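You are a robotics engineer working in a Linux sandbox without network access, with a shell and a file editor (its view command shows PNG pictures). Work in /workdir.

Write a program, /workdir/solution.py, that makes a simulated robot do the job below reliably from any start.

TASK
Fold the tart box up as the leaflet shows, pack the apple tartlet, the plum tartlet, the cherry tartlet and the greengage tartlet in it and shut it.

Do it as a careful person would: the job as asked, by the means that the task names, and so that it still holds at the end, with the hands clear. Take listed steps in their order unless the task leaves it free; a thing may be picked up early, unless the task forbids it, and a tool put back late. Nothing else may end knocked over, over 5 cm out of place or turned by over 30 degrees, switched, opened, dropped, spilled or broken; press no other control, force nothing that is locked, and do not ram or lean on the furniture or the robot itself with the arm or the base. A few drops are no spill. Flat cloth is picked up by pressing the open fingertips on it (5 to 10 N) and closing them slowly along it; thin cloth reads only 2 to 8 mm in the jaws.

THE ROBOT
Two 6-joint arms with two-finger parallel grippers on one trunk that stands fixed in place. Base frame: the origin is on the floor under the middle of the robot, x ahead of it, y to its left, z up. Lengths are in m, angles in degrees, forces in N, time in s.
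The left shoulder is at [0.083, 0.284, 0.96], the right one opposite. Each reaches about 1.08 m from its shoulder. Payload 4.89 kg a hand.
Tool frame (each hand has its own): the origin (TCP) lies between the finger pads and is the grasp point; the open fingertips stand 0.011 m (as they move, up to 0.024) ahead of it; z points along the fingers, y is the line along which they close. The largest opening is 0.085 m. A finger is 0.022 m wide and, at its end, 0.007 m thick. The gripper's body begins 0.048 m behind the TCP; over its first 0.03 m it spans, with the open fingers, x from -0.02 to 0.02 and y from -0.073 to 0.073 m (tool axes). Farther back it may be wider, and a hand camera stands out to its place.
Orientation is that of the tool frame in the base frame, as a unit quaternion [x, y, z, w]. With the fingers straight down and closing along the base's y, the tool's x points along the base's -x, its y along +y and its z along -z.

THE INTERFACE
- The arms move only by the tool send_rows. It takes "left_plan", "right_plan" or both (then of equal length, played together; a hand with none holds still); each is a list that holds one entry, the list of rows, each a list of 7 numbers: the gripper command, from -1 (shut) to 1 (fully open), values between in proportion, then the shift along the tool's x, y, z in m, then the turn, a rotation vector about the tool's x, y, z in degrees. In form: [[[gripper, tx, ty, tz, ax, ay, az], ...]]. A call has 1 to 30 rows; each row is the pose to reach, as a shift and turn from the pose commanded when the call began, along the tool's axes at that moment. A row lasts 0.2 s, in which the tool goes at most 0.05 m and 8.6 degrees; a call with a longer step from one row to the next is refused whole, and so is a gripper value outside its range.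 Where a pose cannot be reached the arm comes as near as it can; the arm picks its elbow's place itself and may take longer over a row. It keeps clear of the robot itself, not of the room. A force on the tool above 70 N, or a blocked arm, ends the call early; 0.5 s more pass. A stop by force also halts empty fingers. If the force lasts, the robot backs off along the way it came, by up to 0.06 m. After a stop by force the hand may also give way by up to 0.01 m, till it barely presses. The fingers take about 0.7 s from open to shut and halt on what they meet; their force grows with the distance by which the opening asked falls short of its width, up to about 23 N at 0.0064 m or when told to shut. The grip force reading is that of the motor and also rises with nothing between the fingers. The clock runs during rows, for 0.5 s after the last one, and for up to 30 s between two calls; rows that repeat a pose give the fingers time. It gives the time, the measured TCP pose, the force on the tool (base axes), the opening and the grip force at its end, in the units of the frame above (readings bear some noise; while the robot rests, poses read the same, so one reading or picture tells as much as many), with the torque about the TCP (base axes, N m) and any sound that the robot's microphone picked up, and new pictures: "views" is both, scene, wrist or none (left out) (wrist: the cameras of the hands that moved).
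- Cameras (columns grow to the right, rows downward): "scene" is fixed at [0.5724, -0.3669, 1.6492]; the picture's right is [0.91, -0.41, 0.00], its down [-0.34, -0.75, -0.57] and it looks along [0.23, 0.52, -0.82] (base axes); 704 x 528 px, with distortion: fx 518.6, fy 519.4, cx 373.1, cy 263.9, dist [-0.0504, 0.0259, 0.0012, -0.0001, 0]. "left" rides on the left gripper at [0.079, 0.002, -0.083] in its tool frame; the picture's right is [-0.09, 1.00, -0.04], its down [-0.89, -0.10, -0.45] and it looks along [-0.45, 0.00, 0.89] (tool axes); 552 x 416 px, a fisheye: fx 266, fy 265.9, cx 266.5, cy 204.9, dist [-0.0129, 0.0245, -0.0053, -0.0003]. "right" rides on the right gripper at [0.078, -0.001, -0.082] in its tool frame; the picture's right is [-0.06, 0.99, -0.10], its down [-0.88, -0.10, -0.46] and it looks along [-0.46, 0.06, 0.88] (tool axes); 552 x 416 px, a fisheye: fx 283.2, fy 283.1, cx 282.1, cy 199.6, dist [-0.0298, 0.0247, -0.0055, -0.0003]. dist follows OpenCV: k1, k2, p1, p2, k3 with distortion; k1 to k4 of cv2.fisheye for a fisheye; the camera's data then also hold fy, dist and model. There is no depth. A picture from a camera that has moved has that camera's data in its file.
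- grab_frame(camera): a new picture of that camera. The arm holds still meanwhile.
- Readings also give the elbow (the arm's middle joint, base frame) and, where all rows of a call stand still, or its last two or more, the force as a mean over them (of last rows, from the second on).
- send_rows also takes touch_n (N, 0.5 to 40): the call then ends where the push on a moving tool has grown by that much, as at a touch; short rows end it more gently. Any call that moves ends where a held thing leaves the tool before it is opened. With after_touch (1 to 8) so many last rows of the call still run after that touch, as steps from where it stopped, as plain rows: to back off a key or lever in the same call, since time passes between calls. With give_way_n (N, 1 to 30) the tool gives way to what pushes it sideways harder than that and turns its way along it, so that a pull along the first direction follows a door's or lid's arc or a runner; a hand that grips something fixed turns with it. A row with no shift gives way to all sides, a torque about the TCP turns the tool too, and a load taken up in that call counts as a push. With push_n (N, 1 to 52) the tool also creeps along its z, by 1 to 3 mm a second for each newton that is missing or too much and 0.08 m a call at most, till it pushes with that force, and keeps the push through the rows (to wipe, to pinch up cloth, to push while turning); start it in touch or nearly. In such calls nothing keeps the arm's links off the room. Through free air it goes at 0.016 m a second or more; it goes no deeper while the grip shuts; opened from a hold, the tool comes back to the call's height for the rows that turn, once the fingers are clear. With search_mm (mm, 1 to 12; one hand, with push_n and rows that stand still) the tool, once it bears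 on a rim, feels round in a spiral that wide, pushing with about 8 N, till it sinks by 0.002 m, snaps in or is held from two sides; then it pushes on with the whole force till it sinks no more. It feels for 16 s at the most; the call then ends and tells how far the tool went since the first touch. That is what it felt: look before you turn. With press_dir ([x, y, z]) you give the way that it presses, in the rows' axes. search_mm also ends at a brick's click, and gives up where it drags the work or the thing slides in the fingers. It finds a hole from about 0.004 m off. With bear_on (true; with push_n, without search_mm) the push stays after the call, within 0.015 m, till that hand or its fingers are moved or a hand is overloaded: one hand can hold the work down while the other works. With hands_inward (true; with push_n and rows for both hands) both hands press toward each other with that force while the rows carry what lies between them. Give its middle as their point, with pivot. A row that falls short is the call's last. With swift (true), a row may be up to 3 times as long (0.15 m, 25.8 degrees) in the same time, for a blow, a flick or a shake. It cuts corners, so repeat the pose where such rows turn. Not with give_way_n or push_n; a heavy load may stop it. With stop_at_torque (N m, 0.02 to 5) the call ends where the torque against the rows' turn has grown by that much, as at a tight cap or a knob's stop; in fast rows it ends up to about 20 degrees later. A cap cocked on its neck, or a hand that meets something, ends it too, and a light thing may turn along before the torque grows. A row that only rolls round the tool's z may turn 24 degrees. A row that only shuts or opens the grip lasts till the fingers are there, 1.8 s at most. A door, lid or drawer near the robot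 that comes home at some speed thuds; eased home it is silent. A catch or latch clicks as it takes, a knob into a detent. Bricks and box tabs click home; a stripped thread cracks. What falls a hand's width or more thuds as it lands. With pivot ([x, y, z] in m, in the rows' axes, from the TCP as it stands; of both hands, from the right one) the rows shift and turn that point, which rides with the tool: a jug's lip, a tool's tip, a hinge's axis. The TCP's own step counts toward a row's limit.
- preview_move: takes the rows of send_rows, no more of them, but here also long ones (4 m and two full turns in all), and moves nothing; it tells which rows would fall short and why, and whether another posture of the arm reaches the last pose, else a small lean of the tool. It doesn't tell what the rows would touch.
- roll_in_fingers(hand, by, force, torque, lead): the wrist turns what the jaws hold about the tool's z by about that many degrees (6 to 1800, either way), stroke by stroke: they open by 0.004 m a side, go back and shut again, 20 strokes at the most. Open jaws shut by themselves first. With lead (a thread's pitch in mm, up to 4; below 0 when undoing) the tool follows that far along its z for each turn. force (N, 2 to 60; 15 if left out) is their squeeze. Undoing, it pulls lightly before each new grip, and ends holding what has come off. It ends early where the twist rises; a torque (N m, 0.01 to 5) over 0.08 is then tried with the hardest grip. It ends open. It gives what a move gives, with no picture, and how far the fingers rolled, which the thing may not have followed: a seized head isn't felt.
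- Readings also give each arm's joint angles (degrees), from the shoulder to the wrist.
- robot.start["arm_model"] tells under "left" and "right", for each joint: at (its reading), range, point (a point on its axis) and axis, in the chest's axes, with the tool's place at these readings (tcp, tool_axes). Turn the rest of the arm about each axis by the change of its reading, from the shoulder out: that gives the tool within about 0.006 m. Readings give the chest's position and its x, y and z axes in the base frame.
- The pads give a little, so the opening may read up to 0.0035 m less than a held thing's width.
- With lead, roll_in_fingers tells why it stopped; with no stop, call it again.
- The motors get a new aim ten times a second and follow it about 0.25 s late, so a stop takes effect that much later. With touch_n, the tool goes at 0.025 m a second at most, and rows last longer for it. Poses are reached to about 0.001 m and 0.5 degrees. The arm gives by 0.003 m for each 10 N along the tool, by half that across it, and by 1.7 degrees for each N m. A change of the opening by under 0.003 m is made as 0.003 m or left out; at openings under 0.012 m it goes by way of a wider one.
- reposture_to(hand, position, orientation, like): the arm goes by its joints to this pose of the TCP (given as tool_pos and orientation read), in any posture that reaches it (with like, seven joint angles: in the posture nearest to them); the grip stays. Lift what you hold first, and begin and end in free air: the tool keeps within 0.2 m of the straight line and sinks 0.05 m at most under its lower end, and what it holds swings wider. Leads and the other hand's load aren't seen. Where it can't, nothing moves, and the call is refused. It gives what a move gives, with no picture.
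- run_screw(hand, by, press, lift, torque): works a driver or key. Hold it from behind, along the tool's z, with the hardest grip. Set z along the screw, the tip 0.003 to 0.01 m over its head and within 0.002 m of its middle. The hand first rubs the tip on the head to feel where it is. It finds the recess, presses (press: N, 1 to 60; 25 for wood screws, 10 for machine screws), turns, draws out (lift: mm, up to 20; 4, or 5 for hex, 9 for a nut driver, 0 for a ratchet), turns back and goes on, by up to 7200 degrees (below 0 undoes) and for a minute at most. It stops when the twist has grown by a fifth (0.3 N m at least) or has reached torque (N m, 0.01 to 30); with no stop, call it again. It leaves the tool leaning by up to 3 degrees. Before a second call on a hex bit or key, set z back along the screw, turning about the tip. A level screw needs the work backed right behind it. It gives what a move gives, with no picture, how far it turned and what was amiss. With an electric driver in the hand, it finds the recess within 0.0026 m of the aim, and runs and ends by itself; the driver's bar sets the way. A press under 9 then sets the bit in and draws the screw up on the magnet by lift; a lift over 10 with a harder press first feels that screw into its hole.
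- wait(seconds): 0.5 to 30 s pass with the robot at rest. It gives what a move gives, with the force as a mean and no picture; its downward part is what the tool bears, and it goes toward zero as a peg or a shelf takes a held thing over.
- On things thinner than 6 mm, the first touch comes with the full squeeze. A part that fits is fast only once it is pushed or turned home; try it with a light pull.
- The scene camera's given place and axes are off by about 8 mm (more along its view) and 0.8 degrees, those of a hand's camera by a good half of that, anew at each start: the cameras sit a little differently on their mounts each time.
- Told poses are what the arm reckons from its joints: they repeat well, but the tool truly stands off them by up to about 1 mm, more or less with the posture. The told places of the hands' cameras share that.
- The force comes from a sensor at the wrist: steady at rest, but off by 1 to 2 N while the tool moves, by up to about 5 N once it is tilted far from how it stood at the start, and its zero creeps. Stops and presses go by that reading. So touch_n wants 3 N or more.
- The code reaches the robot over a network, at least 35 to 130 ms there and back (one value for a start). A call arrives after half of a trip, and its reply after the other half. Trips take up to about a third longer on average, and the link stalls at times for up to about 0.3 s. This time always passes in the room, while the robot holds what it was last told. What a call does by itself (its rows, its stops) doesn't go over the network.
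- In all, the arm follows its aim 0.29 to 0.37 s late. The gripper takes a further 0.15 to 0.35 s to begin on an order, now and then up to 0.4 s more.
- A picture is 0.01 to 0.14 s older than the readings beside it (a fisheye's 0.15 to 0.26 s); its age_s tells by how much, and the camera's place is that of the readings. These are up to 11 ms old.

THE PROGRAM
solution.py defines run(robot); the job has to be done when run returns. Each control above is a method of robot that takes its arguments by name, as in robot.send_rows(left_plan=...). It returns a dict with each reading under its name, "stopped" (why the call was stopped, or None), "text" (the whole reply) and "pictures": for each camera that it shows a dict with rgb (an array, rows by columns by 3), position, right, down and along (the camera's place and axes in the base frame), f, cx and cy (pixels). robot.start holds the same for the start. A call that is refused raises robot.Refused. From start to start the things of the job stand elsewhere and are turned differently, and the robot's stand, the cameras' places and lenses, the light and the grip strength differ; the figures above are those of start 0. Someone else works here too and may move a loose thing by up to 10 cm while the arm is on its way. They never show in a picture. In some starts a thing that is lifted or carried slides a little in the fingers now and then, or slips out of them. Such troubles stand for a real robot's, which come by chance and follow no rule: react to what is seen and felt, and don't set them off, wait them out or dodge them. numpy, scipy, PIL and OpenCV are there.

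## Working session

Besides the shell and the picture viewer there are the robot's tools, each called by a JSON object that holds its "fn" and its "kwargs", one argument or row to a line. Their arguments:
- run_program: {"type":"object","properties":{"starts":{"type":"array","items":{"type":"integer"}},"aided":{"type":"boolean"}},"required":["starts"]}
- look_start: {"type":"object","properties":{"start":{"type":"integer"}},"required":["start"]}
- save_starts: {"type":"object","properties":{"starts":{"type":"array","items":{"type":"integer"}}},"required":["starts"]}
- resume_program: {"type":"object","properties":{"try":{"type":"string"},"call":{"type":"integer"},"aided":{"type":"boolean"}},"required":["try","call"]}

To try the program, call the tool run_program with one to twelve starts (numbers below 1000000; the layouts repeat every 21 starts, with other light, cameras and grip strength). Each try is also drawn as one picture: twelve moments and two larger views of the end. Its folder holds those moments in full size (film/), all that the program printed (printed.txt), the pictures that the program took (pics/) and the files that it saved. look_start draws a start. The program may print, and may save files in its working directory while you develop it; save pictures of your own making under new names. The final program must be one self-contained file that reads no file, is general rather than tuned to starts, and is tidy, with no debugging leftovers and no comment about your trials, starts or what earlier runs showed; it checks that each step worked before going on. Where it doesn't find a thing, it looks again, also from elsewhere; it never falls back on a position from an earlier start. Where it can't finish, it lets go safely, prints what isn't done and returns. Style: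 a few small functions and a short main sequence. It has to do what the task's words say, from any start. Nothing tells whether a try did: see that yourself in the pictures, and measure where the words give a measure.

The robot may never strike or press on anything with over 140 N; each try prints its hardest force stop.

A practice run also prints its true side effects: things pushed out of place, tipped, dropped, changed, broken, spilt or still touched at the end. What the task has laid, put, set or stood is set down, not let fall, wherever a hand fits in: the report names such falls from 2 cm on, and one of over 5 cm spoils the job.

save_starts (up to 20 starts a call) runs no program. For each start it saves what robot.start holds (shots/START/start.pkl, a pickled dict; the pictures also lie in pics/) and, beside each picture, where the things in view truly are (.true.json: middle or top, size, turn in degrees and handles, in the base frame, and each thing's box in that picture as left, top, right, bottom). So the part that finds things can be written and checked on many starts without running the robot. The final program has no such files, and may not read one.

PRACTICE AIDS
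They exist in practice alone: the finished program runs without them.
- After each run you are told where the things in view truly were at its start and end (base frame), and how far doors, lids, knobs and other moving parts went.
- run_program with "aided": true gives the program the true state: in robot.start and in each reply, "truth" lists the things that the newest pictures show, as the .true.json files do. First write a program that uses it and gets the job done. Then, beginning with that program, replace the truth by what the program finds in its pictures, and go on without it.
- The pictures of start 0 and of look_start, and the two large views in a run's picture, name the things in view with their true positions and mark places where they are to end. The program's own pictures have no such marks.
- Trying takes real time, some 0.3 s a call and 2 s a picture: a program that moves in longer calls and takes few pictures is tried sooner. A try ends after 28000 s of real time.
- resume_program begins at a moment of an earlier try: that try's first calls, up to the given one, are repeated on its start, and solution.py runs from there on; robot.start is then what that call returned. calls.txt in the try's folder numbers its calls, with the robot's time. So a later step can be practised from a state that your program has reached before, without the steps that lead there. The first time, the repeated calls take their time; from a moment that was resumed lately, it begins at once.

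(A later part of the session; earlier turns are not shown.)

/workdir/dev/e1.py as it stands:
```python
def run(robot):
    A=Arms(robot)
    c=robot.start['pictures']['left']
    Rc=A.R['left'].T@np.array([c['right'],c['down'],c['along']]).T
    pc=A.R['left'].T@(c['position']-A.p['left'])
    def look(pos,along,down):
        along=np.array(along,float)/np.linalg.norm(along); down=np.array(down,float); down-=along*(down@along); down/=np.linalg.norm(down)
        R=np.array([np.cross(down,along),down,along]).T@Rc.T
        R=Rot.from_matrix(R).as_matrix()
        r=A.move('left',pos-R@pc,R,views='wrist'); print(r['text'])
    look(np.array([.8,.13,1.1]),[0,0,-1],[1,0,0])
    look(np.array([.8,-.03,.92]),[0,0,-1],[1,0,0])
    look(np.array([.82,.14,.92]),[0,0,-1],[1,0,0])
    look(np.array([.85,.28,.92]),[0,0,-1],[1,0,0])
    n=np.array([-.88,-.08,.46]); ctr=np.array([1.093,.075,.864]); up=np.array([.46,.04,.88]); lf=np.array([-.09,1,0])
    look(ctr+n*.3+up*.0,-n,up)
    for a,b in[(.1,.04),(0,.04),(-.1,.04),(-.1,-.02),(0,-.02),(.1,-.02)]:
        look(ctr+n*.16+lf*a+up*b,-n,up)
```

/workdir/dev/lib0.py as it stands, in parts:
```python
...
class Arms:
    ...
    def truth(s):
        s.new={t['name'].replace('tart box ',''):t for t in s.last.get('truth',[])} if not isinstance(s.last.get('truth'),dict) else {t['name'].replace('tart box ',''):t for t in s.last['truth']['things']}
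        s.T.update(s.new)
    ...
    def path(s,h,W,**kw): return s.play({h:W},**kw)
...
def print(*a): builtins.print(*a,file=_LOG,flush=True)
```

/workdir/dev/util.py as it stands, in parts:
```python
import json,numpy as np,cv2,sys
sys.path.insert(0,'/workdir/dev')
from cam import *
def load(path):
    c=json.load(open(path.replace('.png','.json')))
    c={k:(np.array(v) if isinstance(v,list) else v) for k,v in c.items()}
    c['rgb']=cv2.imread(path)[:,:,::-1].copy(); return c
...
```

View /workdir/pics/a.png

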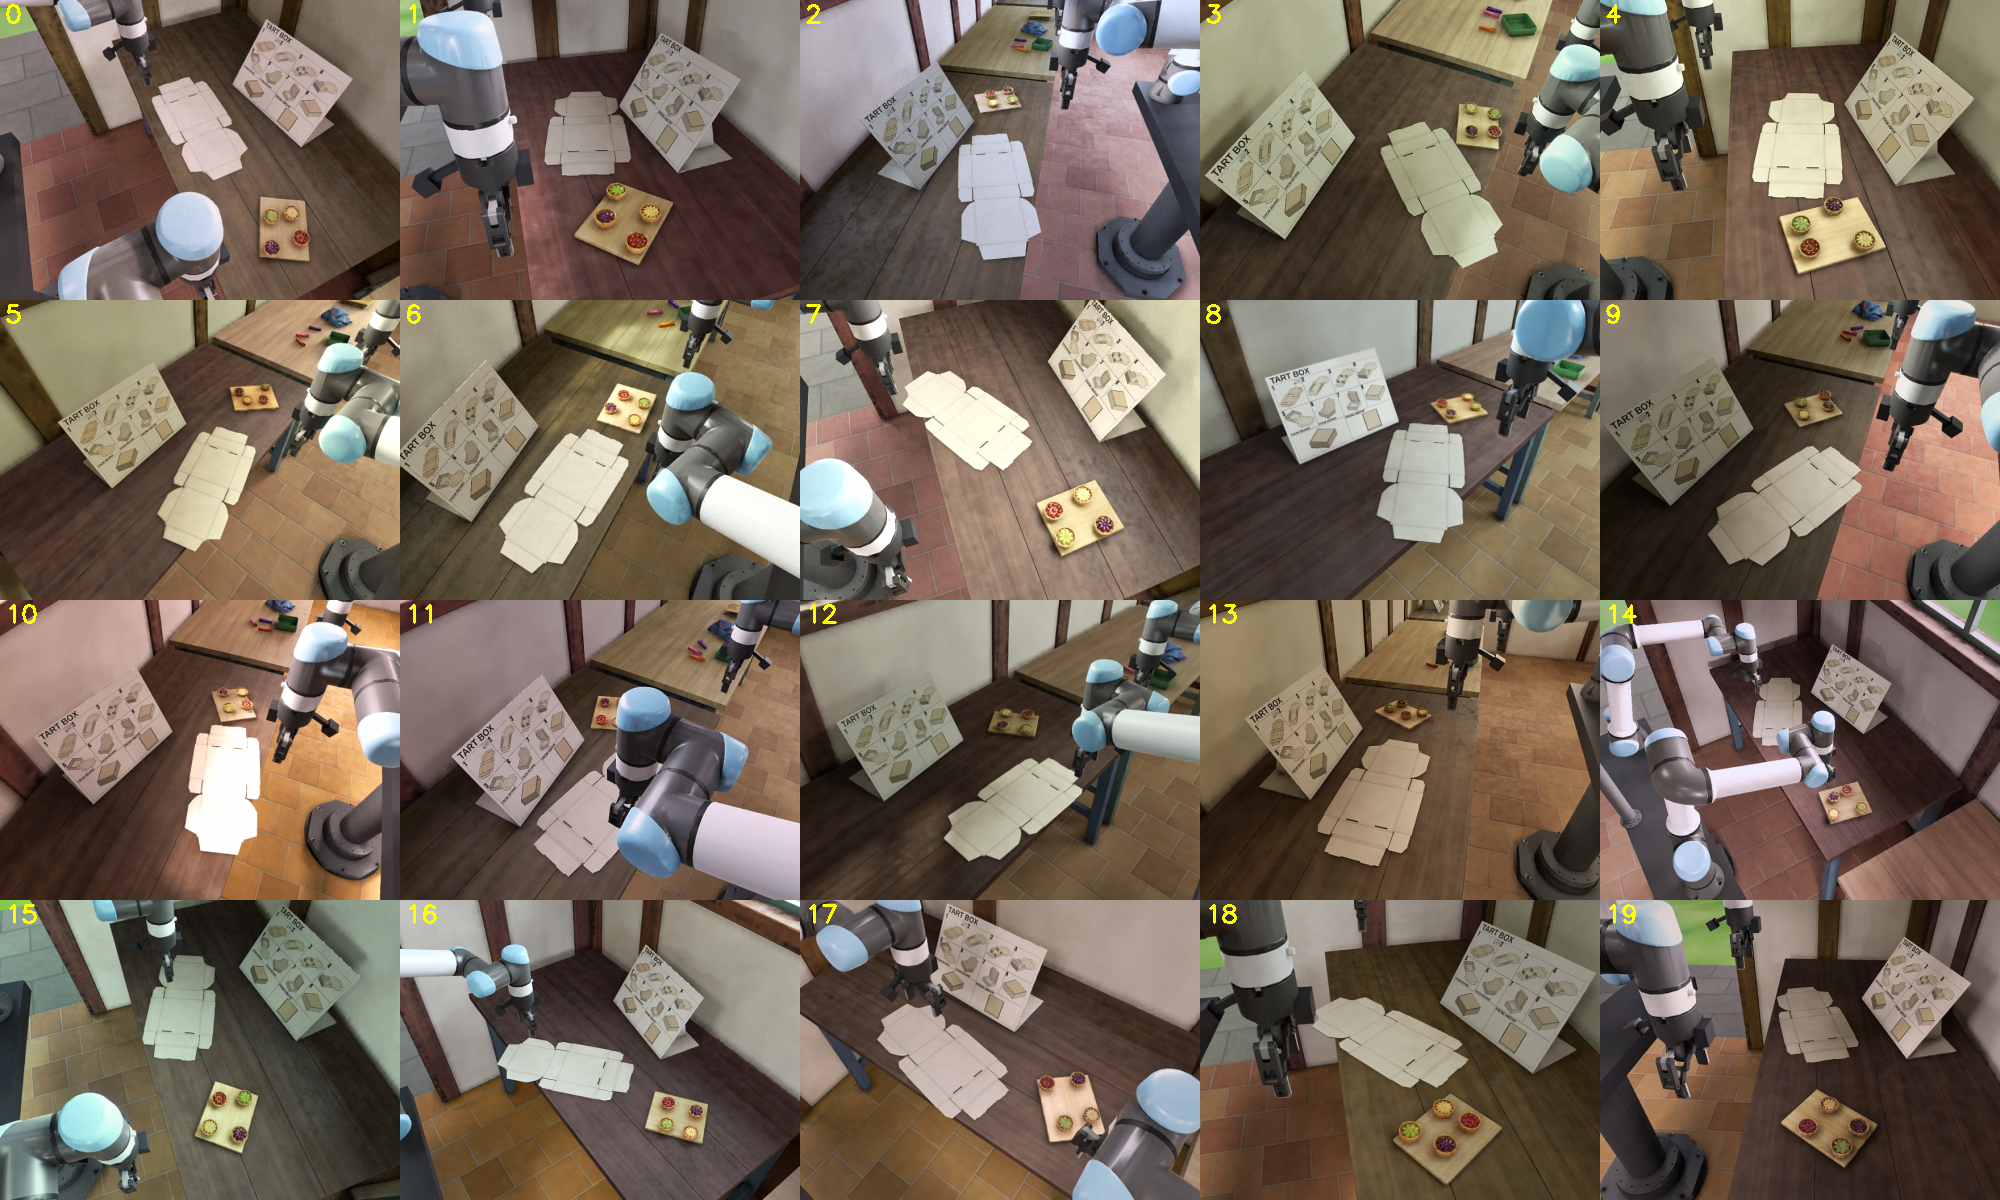

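```bash
cd /workdir && grep -l -i "slot\|-77" dev/e*.py; for f in dev/e4.py dev/e5.py dev/e6.py; do echo "== $f"; cat $f; done; ls runs/010_start17 runs/009_start20; for r in 007_start20 008_start20 009_start20 010_start17; do echo == $r; sed -n '/^def run/,$p' runs/$r/solution.py | head -40; cut -c1-220 runs/$r/printed.txt | head -30; done
```

```text
dev/e7.py
== dev/e4.py
def run(robot):
    A=Arms(robot); B=A.box(); H,Wk=L,Rr
    A.go(H,B(0,60,30),B.ori(180),.085)
    A.go(H,B(0,60,0),step=.01,hold=2); A.rep('press',H)
    B2=Box(np.array([.655,.0,B.o[2]]),0)
    A.go(H,B2(0,60,0),B2.ori(180),step=.01,hold=2); A.rep('dragged',H); A.see()
    A.go(H,B2(0,60,40)); A.see('',('left',)); B=A.box(); print(B.o,B.yaw)
    A.go(H,B(0,110,20),B.ori(90,20,90)); A.go(H,B(0,110,-2),step=.005,hold=2); A.rep('hold',H)
    y=-50
    Rw=B.ori(180,60,180)
    e=lambda R:R[:,0]*.011
    A.go(Wk,B(-170,y,60),Rw,0)
    A.go(Wk,B(-150,y,-8)+e(Rw)); A.go(Wk,B(-120,y,-3)+e(Rw),hold=3); A.rep('under',Wk)
    def arc(a0,a1,r=41):
        W=[]
        for a in np.linspace(a0,a1,int(abs(a1-a0)/8)+2)[1:]:
            R=B.ori(180,np.clip(60-a*.6,10,60),180); t=np.radians(a)
            W.append((B(-79-r*np.cos(t)-1.5*np.sin(t),y,1.5+r*np.sin(t)-1.5*np.cos(t))+e(R),R))
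        A.path(Wk,W,hold=3)
    a=0
    for b,back in((10,-3),(30,-3),(60,0),(90,0),(120,20),(150,40)):
        arc(a,b); A.rep(f'a{b}',Wk); A.see()
        arc(b,back); a=back; A.rep(f'back',Wk); A.see('released')
    A.last=robot.wait(seconds=20); A.see('later')
== dev/e5.py
def run(robot):
    A=Arms(robot); B=A.box(); H,Wk=Rr,L
    y=20
    A.play({H:[(B(-20,-50,60),B.ori(270,20,-90),.085)],Wk:[(B(150,y,60),B.ori(90),0)]})
    A.go(H,B(-20,-50,10)); A.go(H,B(-20,-50,-5),step=.003,hold=2); A.rep('hold',H)
    for name,R,off,pre in(('back',B.ori(90),7,4),('xface',B.ori(0),11,4),('xface',B.ori(0),11,7)):
        A.go(Wk,B(150,y,20),R); A.go(Wk,B(150,y,3));A.go(Wk,B(150,y,0.3),hold=2); A.rep('table',Wk)
        r=51-pre
        A.go(Wk,B(79+off+r,y,.3),step=.003,hold=2); A.rep(name,Wk)
        a0=0
        for a in(3,6,10,20,30,45):
            W=[(B((79+off+r*np.cos(t)),y,.3+r*np.sin(t)),) for t in np.radians(np.linspace(a0,a,4)[1:])]
            A.path(Wk,W,hold=2); A.rep(f'a{a}',Wk); A.see(); a0=a
            if a>5 and A.T['right side']['now']<2: break
        A.go(Wk,A.tip(Wk)+B.R@[.02,0,.02],hold=2); A.see('released')
        if A.T['right side']['now']>5: break
== dev/e6.py
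def run(robot):
    A=Arms(robot); A.see('',('scene',)); B=A.box(); B.o[2]=.7365; H,Wk=Rr,L
    y=30
    def at(a):
        t=np.radians(a)
        ex,ez=79+51*np.cos(t)+1.5*np.sin(t),1.5+51*np.sin(t)-1.5*np.cos(t)
        if a<=90: return B(ex+11,y,max(ez-10,2))
        return B(79+41*np.cos(t)+1.5*np.sin(t)+11,y,1.5+41*np.sin(t)-1.5*np.cos(t))
    A.go(H,B(-20,-50,20)); A.go(H,B(-40,-50,20)); A.go(H,B(-40,-50,-5),step=.005)
    A.go(Wk,at(17)+B.R@[.02,0,0]); A.go(Wk,at(17)-B.R@[.004,0,0],step=.004)
    def arc(a0,a1,pre=0):
        A.path(Wk,[(at(a)-B.R@[pre*np.clip((70-a)/30,0,1),0,0],) for a in np.linspace(a0,a1,int(abs(a1-a0)/8)+2)[1:]],hold=3)
    a=17
    for b,w in((110,0),(130,0),(130,5),(130,20),(150,0),(150,5),(150,20),(165,0),(165,5),(165,20),(175,5)):
        arc(a,b,.004 if a==17 else 0); print(b,A.F(Wk)); A.see()
        if w: A.last=robot.wait(seconds=w); print('held',w,A.F(Wk))
        a=45; arc(b,a,-.005); A.see('released')
    A.last=robot.wait(seconds=30); A.see('later')
runs/009_start20:
calls.txt
film
film.png
log.txt
pics
printed.txt
solution.py

runs/010_start17:
calls.txt
film
film.png
log.txt
pics
printed.txt
solution.py
== 007_start20
def run(robot):
    A=Arms(robot); B=A.box(); H,Wk=Rr,L
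    y=20
    A.play({H:[(B(-20,-50,60),B.ori(270,20,-90),.085)],Wk:[(B(150,y,60),B.ori(90),0)]})
    A.go(H,B(-20,-50,10)); A.go(H,B(-20,-50,-5),step=.003,hold=2); A.rep('hold',H)
    for name,R,off,pre in(('back',B.ori(90),7,4),('xface',B.ori(0),11,4),('xface',B.ori(0),11,7)):
        A.go(Wk,B(150,y,20),R); A.go(Wk,B(150,y,3));A.go(Wk,B(150,y,0.3),hold=2); A.rep('table',Wk)
        r=51-pre
        A.go(Wk,B(79+off+r,y,.3),step=.003,hold=2); A.rep(name,Wk)
        a0=0
        for a in(3,6,10,20,30,45):
            W=[(B((79+off+r*np.cos(t)),y,.3+r*np.sin(t)),) for t in np.radians(np.linspace(a0,a,4)[1:])]
            A.path(Wk,W,hold=2); A.rep(f'a{a}',Wk); A.see(); a0=a
            if a>5 and A.T['right side']['now']<2: break
        A.go(Wk,A.tip(Wk)+B.R@[.02,0,.02],hold=2); A.see('released')
        if A.T['right side']['now']>5: break
== 008_start20
def run(robot):
    A=Arms(robot); A.see('',('scene',)); B=A.box(); B.o[2]=.7365; H,Wk=Rr,L
    print(B.o,B.yaw); A.rep('start')
    y=20
    def at(a):
        t=np.radians(a); r=51 if a<80 else 40
        ex,ez=79+51*np.cos(t)+1.5*np.sin(t),1.5+51*np.sin(t)-1.5*np.cos(t)
        if a<=90: return B(ex+11,y,max(ez-10,2))
        return B(79+41*np.cos(t)+1.5*np.sin(t)+11,y,1.5+41*np.sin(t)-1.5*np.cos(t))
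    A.go(Wk,at(17)+B.R@[.02,0,0]); A.go(Wk,at(17)-B.R@[.004,0,0],step=.004)
    def arc(a0,a1,pre=0):
        A.path(Wk,[(at(a)-B.R@[pre*np.clip((70-a)/30,0,1),0,0],) for a in np.linspace(a0,a1,int(abs(a1-a0)/8)+2)[1:]],hold=3)
    a=17
    for b,w in((70,0),(90,0),(90,20),(90,0),(110,0),(120,0),(130,0),(130,20)):
        arc(a,b,.004 if a==17 else 0); A.rep(f'a{b}',Wk); A.see()
        if w: A.last=robot.wait(seconds=w); A.rep('held',Wk)
        a=b-42; arc(b,a,-.005); A.see('released')
    A.last=robot.wait(seconds=30); A.see('later')
== 009_start20
def run(robot):
    A=Arms(robot); A.see('',('scene',)); B=A.box(); B.o[2]=.7365; H,Wk=Rr,L
    y=30
    def at(a):
        t=np.radians(a)
        ex,ez=79+51*np.cos(t)+1.5*np.sin(t),1.5+51*np.sin(t)-1.5*np.cos(t)
        if a<=90: return B(ex+11,y,max(ez-10,2))
        return B(79+41*np.cos(t)+1.5*np.sin(t)+11,y,1.5+41*np.sin(t)-1.5*np.cos(t))
    A.go(H,B(-20,-50,20)); A.go(H,B(-40,-50,20)); A.go(H,B(-40,-50,-5),step=.005)
    A.go(Wk,at(17)+B.R@[.02,0,0]); A.go(Wk,at(17)-B.R@[.004,0,0],step=.004)
    def arc(a0,a1,pre=0):
        A.path(Wk,[(at(a)-B.R@[pre*np.clip((70-a)/30,0,1),0,0],) for a in np.linspace(a0,a1,int(abs(a1-a0)/8)+2)[1:]],hold=3)
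    a=17
    for b,w in((110,0),(130,0),(130,5),(130,20),(150,0),(150,5),(150,20),(165,0),(165,5),(165,20),(175,5)):
        arc(a,b,.004 if a==17 else 0); print(b,A.F(Wk)); A.see()
        if w: A.last=robot.wait(seconds=w); print('held',w,A.F(Wk))
        a=45; arc(b,a,-.005); A.see('released')
    A.last=robot.wait(seconds=30); A.see('later')
== 010_start17
def run(robot):
    A=Arms(robot); B=A.box(); z=B.o[2]; H=L
    def test(name,xy,R,g,dz,d,step=.005):
        A.see('',('left',)); B=A.box(); B.o[2]=z
        R=B.ori(*R); low=min((R@[a*.011,b*(g/2+.007),0])[2] for a in(-1,1) for b in(-1,1))
        sh=-R[:,0]*.011*np.sign(round(R[2,0],3)); sh[2]=0
        p=B(*xy,3)-Z*low-sh
        A.go(H,p+Z*.03,R,g,hold=3); A.go(H,p+Z*.004); A.go(H,p-Z*dz,step=.004,hold=2); f0=A.F(H)
        A.go(H,p-Z*dz+B.R@d,step=step,hold=1); print(name,f0,A.F(H)); A.go(H,A.tip(H)+Z*.04); A.see('',('left',))
    test('open light',(0,60),(180,),.085,.001,[-.03,0,0])
    test('open hard',(0,60),(180,),.085,.008,[-.03,0,0])
    test('open hard',(0,60),(180,),.085,.008,[0,.03,0])
    test('shut hard',(0,60),(180,),0,.008,[-.03,0,0])
    test('lean',(0,60),(180,30,180),.085,.005,[-.03,0,0])
    test('slots',(0,-77),(90,30,90),.08,.005,[0,.03,0])
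    test('slots',(0,-77),(90,30,90),.08,.005,[-.03,0,0])
```

```bash
cd /workdir && cat runs/010_start17/log.txt runs/010_start20/log.txt | cut -c1-150 | grep -v '^   >' | tail -46
```

```text
 BOX ([0.697, 0.223, 0.737], -8.0, 0) {}
open light [-0.2  0.6  4.3] [ 2.1 -0.8  3.9]
 BOX ([0.697, 0.223, 0.737], -8.0, 0) {}
 BOX ([0.697, 0.223, 0.737], -8.0, 0) {}
open hard [-5.9  0.5 18.3] [ 6.  -1.3 10.9]
 BOX ([0.697, 0.223, 0.737], -8.0, 0) {}
 BOX ([0.697, 0.223, 0.737], -8.0, 0) {}
open hard [-6.1  0.3 18.6] [-0.7 -7.6 14.7]
 BOX ([0.697, 0.225, 0.737], -8.0, 0) {}
 BOX ([0.697, 0.225, 0.737], -8.0, 0) {}
shut hard [-5.8  0.6 17.7] [ 5.4 -1.3 14.9]
 BOX ([0.697, 0.225, 0.737], -8.0, 0) {}
 BOX ([0.697, 0.225, 0.737], -8.0, 0) {}
lean [-0.2  2.4  9.7] [4.8 2.4 8.6]
 BOX ([0.697, 0.225, 0.737], -8.0, 0) {}
 BOX ([0.697, 0.225, 0.737], -8.0, 0) {}
slots [-1.2  0.3  7. ] [-0.8 -6.1 11.7]
 BOX ([0.699, 0.238, 0.737], -8.0, 0) {}
 BOX ([0.699, 0.238, 0.737], -8.0, 0) {}
slots [-0.9  0.3  8.2] [4.8 0.7 5.5]
 BOX ([0.686, 0.239, 0.737], -10.0, 0) {}
 BOX ([0.731, 0.065, 0.738], -4.0, 0) {}
open light [0.  0.7 2.5] [2.1 0.9 2.2]
 BOX ([0.731, 0.065, 0.739], -4.0, 0) {}
 BOX ([0.731, 0.065, 0.739], -4.0, 0) {}
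open hard [-5.   1.8 16.1] [ 6.7 -0.7 10.7]
 BOX ([0.731, 0.065, 0.739], -4.0, 0) {}
 BOX ([0.731, 0.065, 0.739], -4.0, 0) {}
open hard [-5.2  2.5 16.7] [-0.7 -7.  12.5]
 BOX ([0.731, 0.066, 0.739], -4.0, 0) {}
 BOX ([0.731, 0.066, 0.739], -4.0, 0) {}
shut hard [-4.7  2.2 16.4] [ 8.3  0.1 14.2]
 BOX ([0.731, 0.066, 0.739], -4.0, 0) {}
 BOX ([0.731, 0.066, 0.739], -4.0, 0) {}
lean [-2.5  0.7  9.9] [ 3.8 -0.5  9.2]
 BOX ([0.731, 0.066, 0.739], -4.0, 0) {}
 BOX ([0.731, 0.066, 0.739], -4.0, 0) {}
slots [ 0.2 -0.7  5. ] [-0.4 -7.4  8.4]
 BOX ([0.732, 0.091, 0.739], -3.0, 0) {}
 BOX ([0.732, 0.091, 0.739], -3.0, 0) {}
slots [ 0.  -0.9  5.4] [ 4.1 -0.8  3.6]
 BOX ([0.72, 0.092, 0.739], -6.0, 0) {}
```

```bash
mkdir -p /workdir/src && cd /workdir && cat > src/a_head.py <<'E'
"""Folds a tart box from its flat blank, packs four tartlets in it and shuts it.

Lengths are in mm, angles in degrees and forces in N. The box's frame has its origin on the table
under the middle of the base, with y toward the lid. A hand's pose is six numbers: the place of
the fingertips, the bearing of the hand's camera, and the lean of the wrist toward x and y.
"""
import cv2
import numpy as np
from scipy.ndimage import gaussian_filter, gaussian_filter1d, map_coordinates
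from scipy.optimize import least_squares
from scipy.spatial.transform import Rotation

UP = np.array([0.0, 0.0, 1.0])
CARD = 3.0


class Trouble(Exception):
    """A step could not be done."""


# ---------------------------------------------------------------- geometry

def sin(degrees):
    return np.sin(np.radians(degrees))


def cos(degrees):
    return np.cos(np.radians(degrees))


def heading(degrees):
    return np.array([cos(degrees), sin(degrees)])


def turn(vector):
    return Rotation.from_rotvec(vector, degrees=True).as_matrix()


class Frame:
    """An upright frame on the table."""

    def __init__(self, x, y, z, yaw):
        self.origin = np.array([x, y, z], float)
        self.yaw = (yaw + 180) % 360 - 180
        self.axes = turn(UP * yaw)

    def world(self, points):
        return np.asarray(points) @ self.axes.T + self.origin

    def local(self, points):
        return (np.asarray(points) - self.origin) @ self.axes

    def at(self, x, y, yaw=0):
        return Frame(*self.world([x, y, 0]), self.yaw + yaw)

    def pose(self, x, y, z, camera, lean_x=0, lean_y=0):
        lean = self.axes[:2, :2] @ [lean_x, lean_y]
        return np.r_[self.world([x, y, z]), (camera + self.yaw) % 360, lean]


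def trace(corners, z, spacing=5):
    """Points along an anticlockwise outline, with their outward normals."""
    points, normals = [], []
    for a, b in zip(np.array(corners[:-1], float), np.array(corners[1:], float)):
        length = np.linalg.norm(b - a)
        count = int(length / spacing)
        for share in np.arange(1, count) / max(count, 1):
            points.append([*(a + (b - a) * share), z])
            normals.append([(b - a)[1] / length, (a - b)[0] / length, 0])
    return np.array([points, normals])


def mirrored(half):
    return [(-x, y) for x, y in half[::-1]] + half

E
cat > dev/shots.py <<'E'
import pickle,json,glob,numpy as np
def start(s): return pickle.load(open(f'/workdir/shots/{s}/start.pkl','rb'))
def truth(s):
    T={}
    for f in glob.glob(f'/workdir/shots/{s}/pics/*.true.json'):
        t=json.load(open(f)); t=t['things'] if isinstance(t,dict) else t
        T.update({x['name']:x for x in t})
    return T
def sheet(o,n,name='/workdir/pics/a.png'):
    import cv2
    o=[np.clip(i,0,255).astype(np.uint8) for i in o]
    while len(o)%n:o.append(o[0]*0)
    cv2.imwrite(name,np.vstack([np.hstack(o[i:i+n]) for i in range(0,len(o),n)])[:,:,::-1])
E
cat > src/c_view.py <<'E'

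# ---------------------------------------------------------------- seeing

class View:
    """One picture from a hand's fisheye camera."""

    def __init__(self, picture, hand):
        self.picture, self.hand = picture, hand

    def camera(self):
        """The camera's place and axes, with the error of its mount taken out."""
        axes = np.array([self.picture[name] for name in ("right", "down", "along")]).T
        place = np.array(self.picture["position"]) * 1000 + axes @ self.hand.mount[:3]
        return place, axes @ turn(self.hand.mount[3:])

    def rays(self, points):
        place, axes = self.camera()
        return (points - place) @ axes

    def colours(self, points):
        """The colours seen at these points; NaN outside the picture."""
        picture = self.picture
        x, y, z = np.moveaxis(self.rays(points), -1, 0)
        radius = np.hypot(x, y) + 1e-9
        angle = np.arctan2(radius, z)
        scale = angle * np.polyval([*picture["dist"][::-1], 1], angle ** 2) / radius
        scale[angle > 1.1] = 1e6
        pixel = [picture["cy"] + picture["fy"] * y * scale, picture["cx"] + picture["f"] * x * scale]
        planes = np.moveaxis(picture["rgb"], -1, 0).astype(np.float32)
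        return np.stack([map_coordinates(p, pixel, order=1, cval=np.nan) for p in planes], -1)


def grid(x_range, y_range, z, step):
    x, y = np.meshgrid(np.arange(*x_range, step), np.arange(*y_range, step), indexing="ij")
    return np.stack([x, y, np.full(x.shape, z)], -1).astype(float)

E
cat > dev/t1.py <<'E'
import sys; sys.path.insert(0,'/workdir/dev')
from shots import *
exec(open('/workdir/src/a_head.py').read()+open('/workdir/src/c_view.py').read())
class H: mount=np.zeros(6)
o=[]
for s in range(21):
    st=start(s); z=truth(s)['tart box']['centre'][2]*1000
    G=grid((400,1200),(-550,850),z,4)
    for c in('left','right','scene')[:2]:
        im=np.nan_to_num(View(st['pictures'][c],H).colours(G))[::-1,::-1].copy(); cv2.putText(im:=im.astype(np.uint8),str(s),(5,20),0,.6,(255,255,0),2); o.append(im)
sheet(o,6)
E
python3 dev/t1.py
```

```text
(no output)
```

View /workdir/pics/a.png

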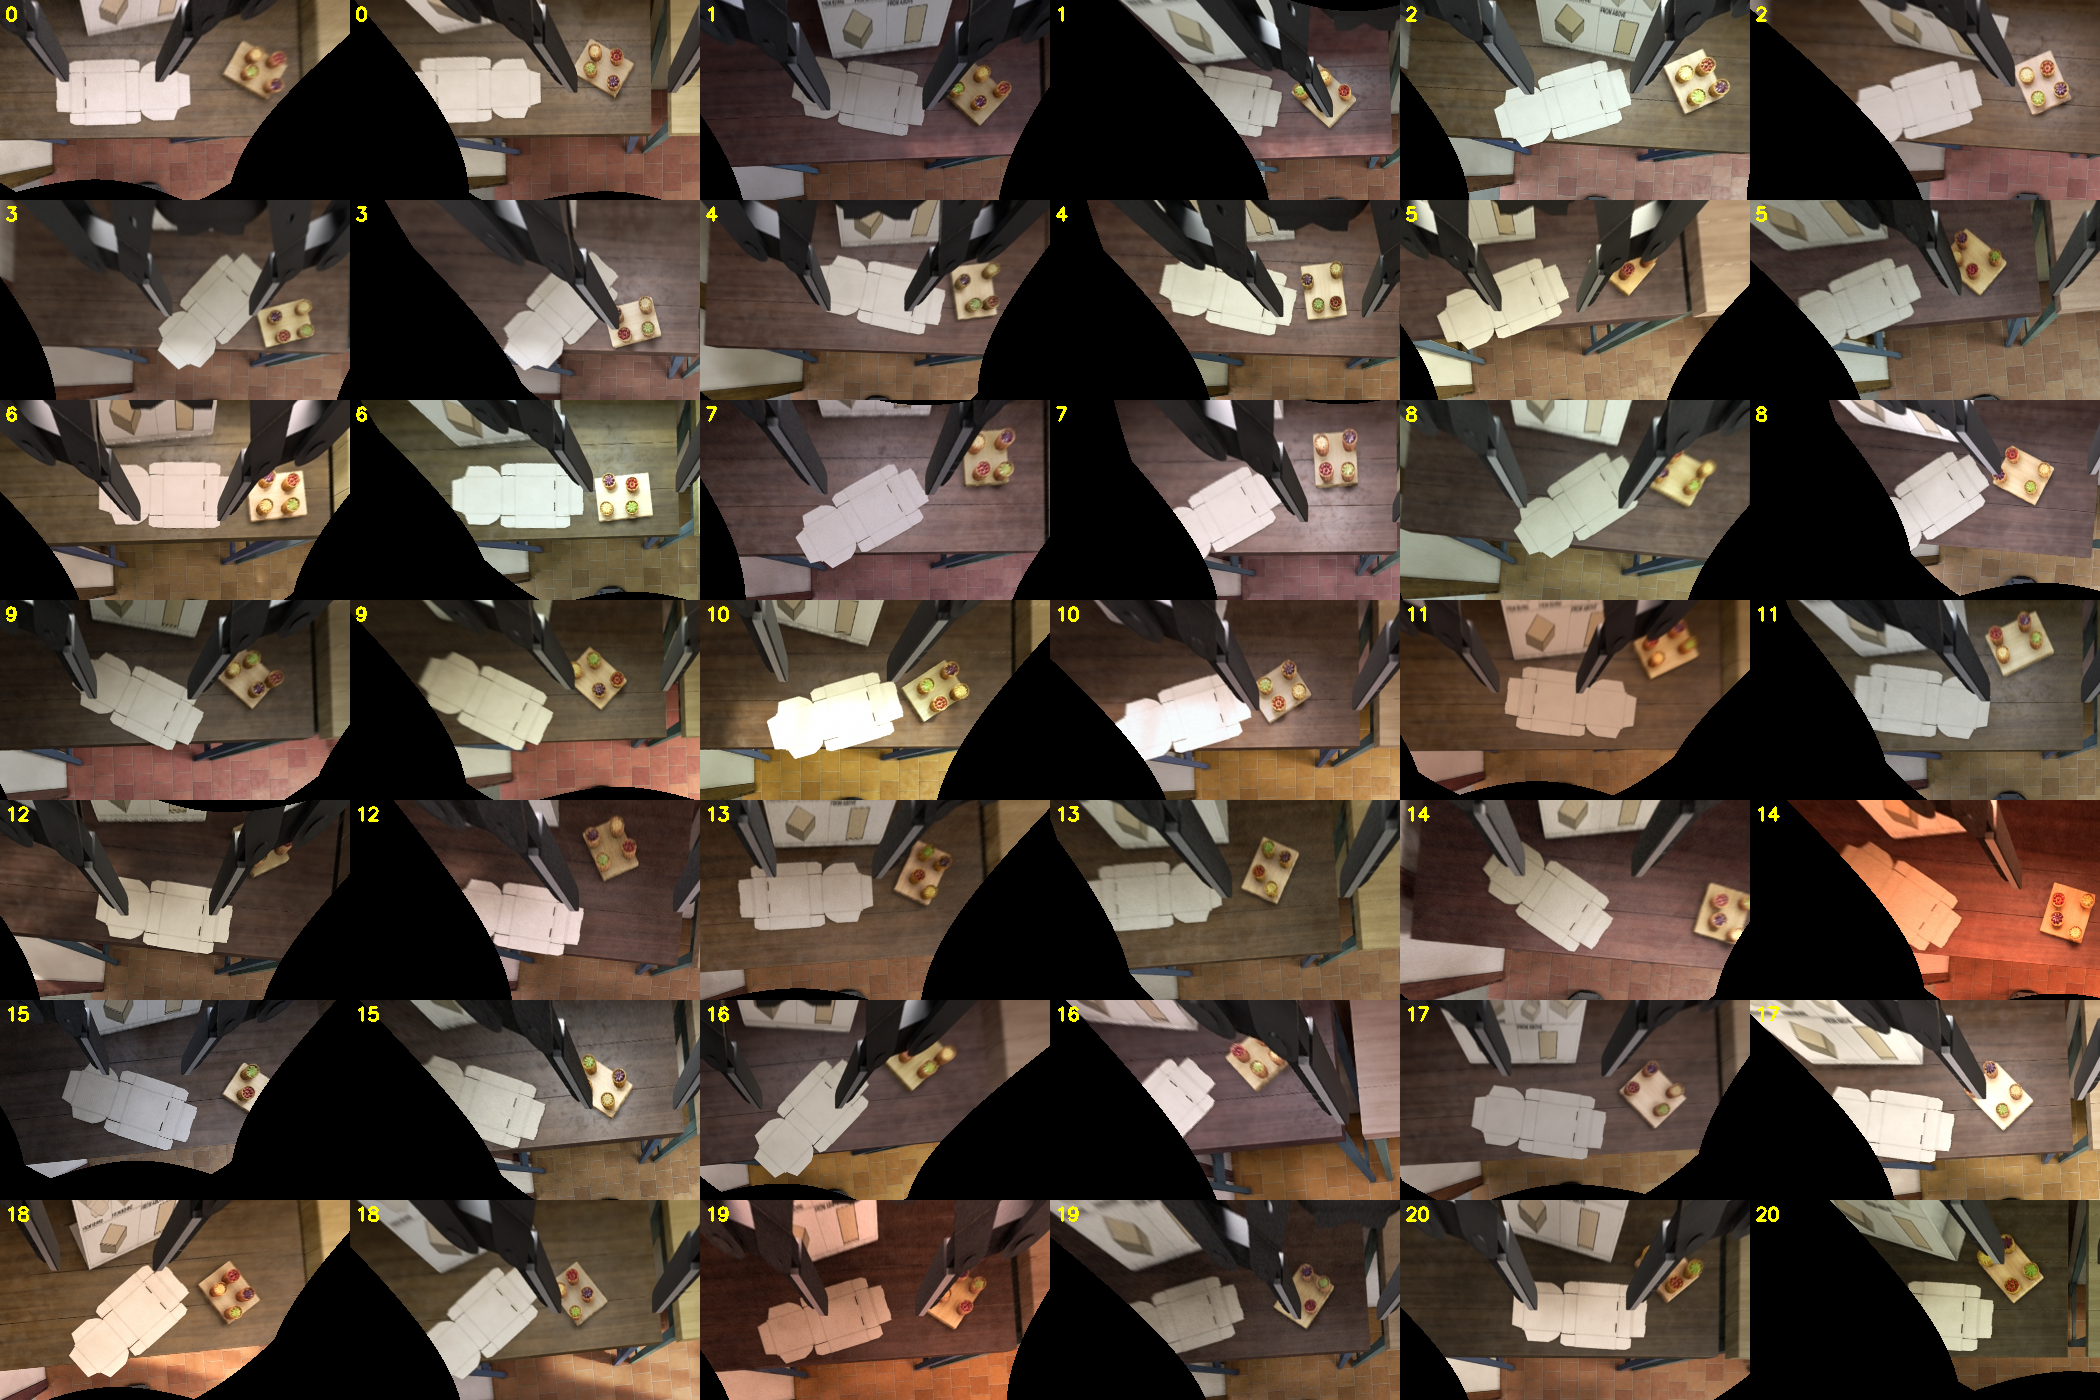

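```bash
cd /workdir && cat >> src/a_head.py <<'E'

FRONT_EDGE = [(27, -190.5), (27, -193.5), (60, -193.5), (60, -190.5), (73.5, -190.5), (76.5, -142)]
SIDE_EDGE = [(81.5, -140), (118, -140), (128.5, -121), (128.5, -81), (130, -81), (130, 81), (128.5, 81),
             (128.5, 121), (118, 140), (81.5, 140)]
LID_EDGE = [(75, 141), (91, 148), (100, 158), (109, 172), (117.5, 189), (117.5, 271), (75, 286), (70, 293),
            (58.5, 337)]
HALF = FRONT_EDGE + SIDE_EDGE + LID_EDGE
BLANK = trace(HALF[-1:] + mirrored(HALF), CARD)
BOARD = trace([(80, 102)] + mirrored([(80, -102), (80, 102)]), 12)

E
cat >> src/c_view.py <<'E'

def brightness(colours):
    return np.log(colours.mean(-1) + 8)


def slopes(image, blur):
    """The picture's gradient, with strong edges counting no more than clear ones."""
    slope = np.nan_to_num([gaussian_filter(image, blur, order) for order in ((1, 0), (0, 1))]) * blur
    return np.moveaxis(slope / np.sqrt((slope ** 2).sum(0) + 0.1 ** 2), 0, -1)


def search(views, outline, table_z, y_range, yaws):
    """Where on the table a light shape with this outline fits best."""
    step = 4
    cells = grid((300, 1300), y_range, table_z + outline[0, 0, 2], step)
    field = sum(slopes(brightness(view.colours(cells)), 1.5) for view in views).astype(np.float32)
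    size = int(np.linalg.norm(outline[0, :, :2], axis=1).max() / step) + 1
    best = (-np.inf, None)
    for yaw in yaws:
        points, normals = outline[:, :, :2] @ turn(UP * yaw)[:2, :2].T
        kernel = np.zeros((2 * size + 1, 2 * size + 1, 2), np.float32)
        np.add.at(kernel, tuple(np.round(points / step).astype(int).T + size), normals)
        score = sum(cv2.filter2D(field[..., k], -1, kernel[..., k], borderType=cv2.BORDER_CONSTANT)
                    for k in (0, 1))
        if score.max() > best[0]:
            best = (score.max(), Frame(*cells.reshape(-1, 3)[score.argmax(), :2], table_z, yaw))
    return best[1]


def edges(view, frame, outline, span):
    """For each point of the outline, the nearest step from light to dark, and whether it is clear."""
    offsets = np.arange(-span - 3, span + 3.1, 0.25)
    lines = frame.world(outline[0][:, None] + offsets[:, None] * outline[1][:, None])
    grey = (view.colours(lines).mean(-1) + 8) ** 1.5
    fall = np.nan_to_num(-gaussian_filter1d(grey, 4, axis=1, order=1))[:, 12:-12]
    rows, at = np.arange(len(fall)), fall.argmax(1) + 12
    clear = (grey[rows, at - 12] > 1.5 * grey[rows, at + 12]) & (np.abs(offsets[at]) < span)
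    return lines[rows, at], clear


def fit(views, frame, outline, spans=(14, 5, 3), calibrate=False):
    """Fits the outline to the pictures; returns its frame and the share of it that was seen.

    With calibrate, the errors of the cameras' mounts are fitted too."""
    hands = list(dict.fromkeys(view.hand for view in views)) if calibrate else []

    def misses(values):
        trial = Frame(*values[:2], frame.origin[2], values[2])
        for hand, mount in zip(hands, values[4:].reshape(-1, 6)):
            hand.mount = mount
        found = []
        for view, (rays, clear) in zip(views, sightings):
            place, axes = view.camera()
            place, rays = trial.local(place), rays @ axes.T @ trial.axes
            hits = place + rays * ((outline[0, :, 2] - place[2]) / rays[:, 2])[:, None]
            found.append((((hits - outline[0]) * outline[1]).sum(1) - values[3])[clear])
        return np.concatenate(found + [values[3:4], values[4:] * np.tile([0.2] * 3 + [2.0] * 3, len(hands))])

    for span in spans:
        sightings = [edges(view, frame, outline, span) for view in views]
        sightings = [(view.rays(points), clear) for view, (points, clear) in zip(views, sightings)]
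        start = np.concatenate([frame.origin[:2], [frame.yaw, 0]] + [hand.mount for hand in hands])
        values = least_squares(misses, start, loss="cauchy", f_scale=span / 4).x
        share = ((np.abs(misses(values)) < 2).sum() - len(values) + 3) / (outline.shape[1] * len(views))
        frame = Frame(*values[:2], frame.origin[2], values[2])
    return frame, share


def find_table_edge(views, blank):
    """A frame on the table's near edge, with x pointing onto the table."""
    best = (-np.inf, None)
    for yaw in np.arange(-14, 14.1, 0.5):
        frame = Frame(0, 150, blank.origin[2], yaw)
        cells = frame.world(grid((480, 760), (-450, 350), 0, 3))
        off_blank = (np.abs(blank.local(cells)[..., :2] - [0, 72]) > [150, 285]).any(-1)
        total = 0
        for view in views:
            step = gaussian_filter1d(np.log(view.colours(cells) + 8), 2, axis=0, order=1)
            total = total + (np.tanh(np.nan_to_num(step) * 25) * off_blank[..., None]).mean(1)
        score = np.linalg.norm(total, axis=1)
        if score.max() > best[0]:
            best = (score.max(), frame.at(480 + 3 * score.argmax(), 0))
    return best[1]

E
cat > dev/t1.py <<'E'
import sys,time; sys.path.insert(0,'/workdir/dev')
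from shots import *
exec(open('/workdir/src/a_head.py').read()+open('/workdir/src/c_view.py').read())
class H: mount=np.zeros(6)
o=[];D={}
for s in range(int(sys.argv[1]),int(sys.argv[2])):
    st=start(s); T=truth(s); b=T['tart box']; z=b['centre'][2]*1000-1.5; t0=time.time()
    V=[View(st['pictures'][c],H()) for c in('left','right')]
    f=search(V,BLANK,740,(-400,900),range(0,360,3)); f.origin[2]=z; f,sh=fit(V,f,BLANK,calibrate=True)
    p=search(V,BOARD,z,(-650,200),range(0,180,5)); p,ps=fit(V,p,BOARD,(10,6)); e=find_table_edge(V,f)
    tp=T.get('pastry board')
    print(s,np.round(f.origin[:2]-np.array(b['centre'][:2])*1000,1),round((f.yaw-b['yaw']+180)%360-180,1),round(sh,2),'board',tp and np.round(p.origin[:2]-np.array(tp['centre'][:2])*1000,1),round(ps,2),'edge',e.origin.round(),e.yaw,round(time.time()-t0,1))
    D[s]=[(*k.origin,k.yaw) for k in(f,p,e)]
    G=grid((400,1200),(-550,850),z,3)
    im=np.nan_to_num(V[0].colours(G)).astype(np.uint8).copy()
    for P,c in((f.world(BLANK[0]),(0,255,0)),(p.world(BOARD[0]),(0,0,255)),(e.world([[0,y,0] for y in range(-600,600,25)]),(255,255,0)),(e.world([[370,y,0] for y in range(-600,600,25)]),(0,255,255))):
        for q in P: cv2.circle(im,(int((q[1]+550)/3),int((q[0]-400)/3)),1,c,-1)
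    im=im[::-1,::-1].copy(); cv2.putText(im,str(s),(5,20),0,.6,(255,255,0),2); o.append(im)
sheet(o,4); pickle.dump(D,open(f'/workdir/dev/layouts{sys.argv[1]}.pkl','wb'))
E
python3 dev/t1.py 0 21
```

```text
0 [-262.2 -131.6] -175.5 0.04 board None 0.08 edge [662. 115. 738.] -3.0 2.5
1 [ 230.9 -211.2] -33.0 0.06 board [152.7  61.2] 0.02 edge [561. 145. 746.] -0.5 2.4
2 [104.   52.3] 153.4 0.04 board [ 11.5 158.9] 0.05 edge [631. 106. 746.] -4.0 2.3
3 [190.3 318. ] 82.1 0.05 board [-79.7  84.4] 0.04 edge [606. 129. 742.] -2.0 2.4
4 [-344.6   18.5] -168.5 0.02 board [-335.8  269.1] 0.01 edge [669.  -5. 732.] -13.0 2.5
5 [ 235.9 -584.9] 73.1 0.13 board None 0.09 edge [692. 247. 736.] 8.0 2.3
6 [-306.6  -81.2] 1.9 0.06 board [-250.5  251.6] 0.08 edge [687.  90. 736.] -5.0 2.2
7 [-297.1 -120. ] 154.9 0.06 board None 0.19 edge [608. 177. 748.] 2.5 2.2
8 [122.6 137.1] 136.1 0.02 board [ 79.8 116.3] 0.04 edge [607.  75. 732.] -7.0 2.2
9 [ 207.5 -138.8] 2.9 0.05 board [-150.9 -227.8] 0.02 edge [633. 172. 730.] 2.0 2.2
10 [240.6  94.5] 3.9 0.01 board None 0.08 edge [609. 166. 740.] 1.5 2.1
11 [233.2  -7. ] -2.3 0.02 board None 0.03 edge [650.  76. 732.] -6.5 2.2
12 [288.4  95.6] -174.7 0.04 board None 0.01 edge [601.  76. 740.] -7.0 2.2
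13 [ 260.  -123.9] 169.9 0.02 board None 0.03 edge [547. 193. 738.] 4.5 2.2
14 [299.3  -7.2] -176.7 0.02 board [226. 511.] 0.0 edge [576.  95. 732.] -5.5 2.1
15 [281.2  36.1] -159.0 0.05 board None 0.06 edge [588. 207. 748.] 5.5 2.1
16 [180.6 159.1] 131.8 0.03 board None 0.05 edge [606. 214. 738.] 6.0 2.2
17 [ 380.7 -236.6] 90.6 0.03 board None 0.05 edge [554. 184. 736.] 3.5 2.2
18 [313.  -37.5] 159.1 0.02 board None 0.09 edge [500.  48. 746.] -11.5 2.3
19 [120.2 -67.7] -170.9 0.03 board [ 100.4 -208.7] 0.05 edge [551. 174. 738.] 2.5 2.3
20 [188.8 227.2] 167.9 0.03 board [-228.7 -206.3] 0.12 edge [570. 145. 736.] -0.5 2.1
```

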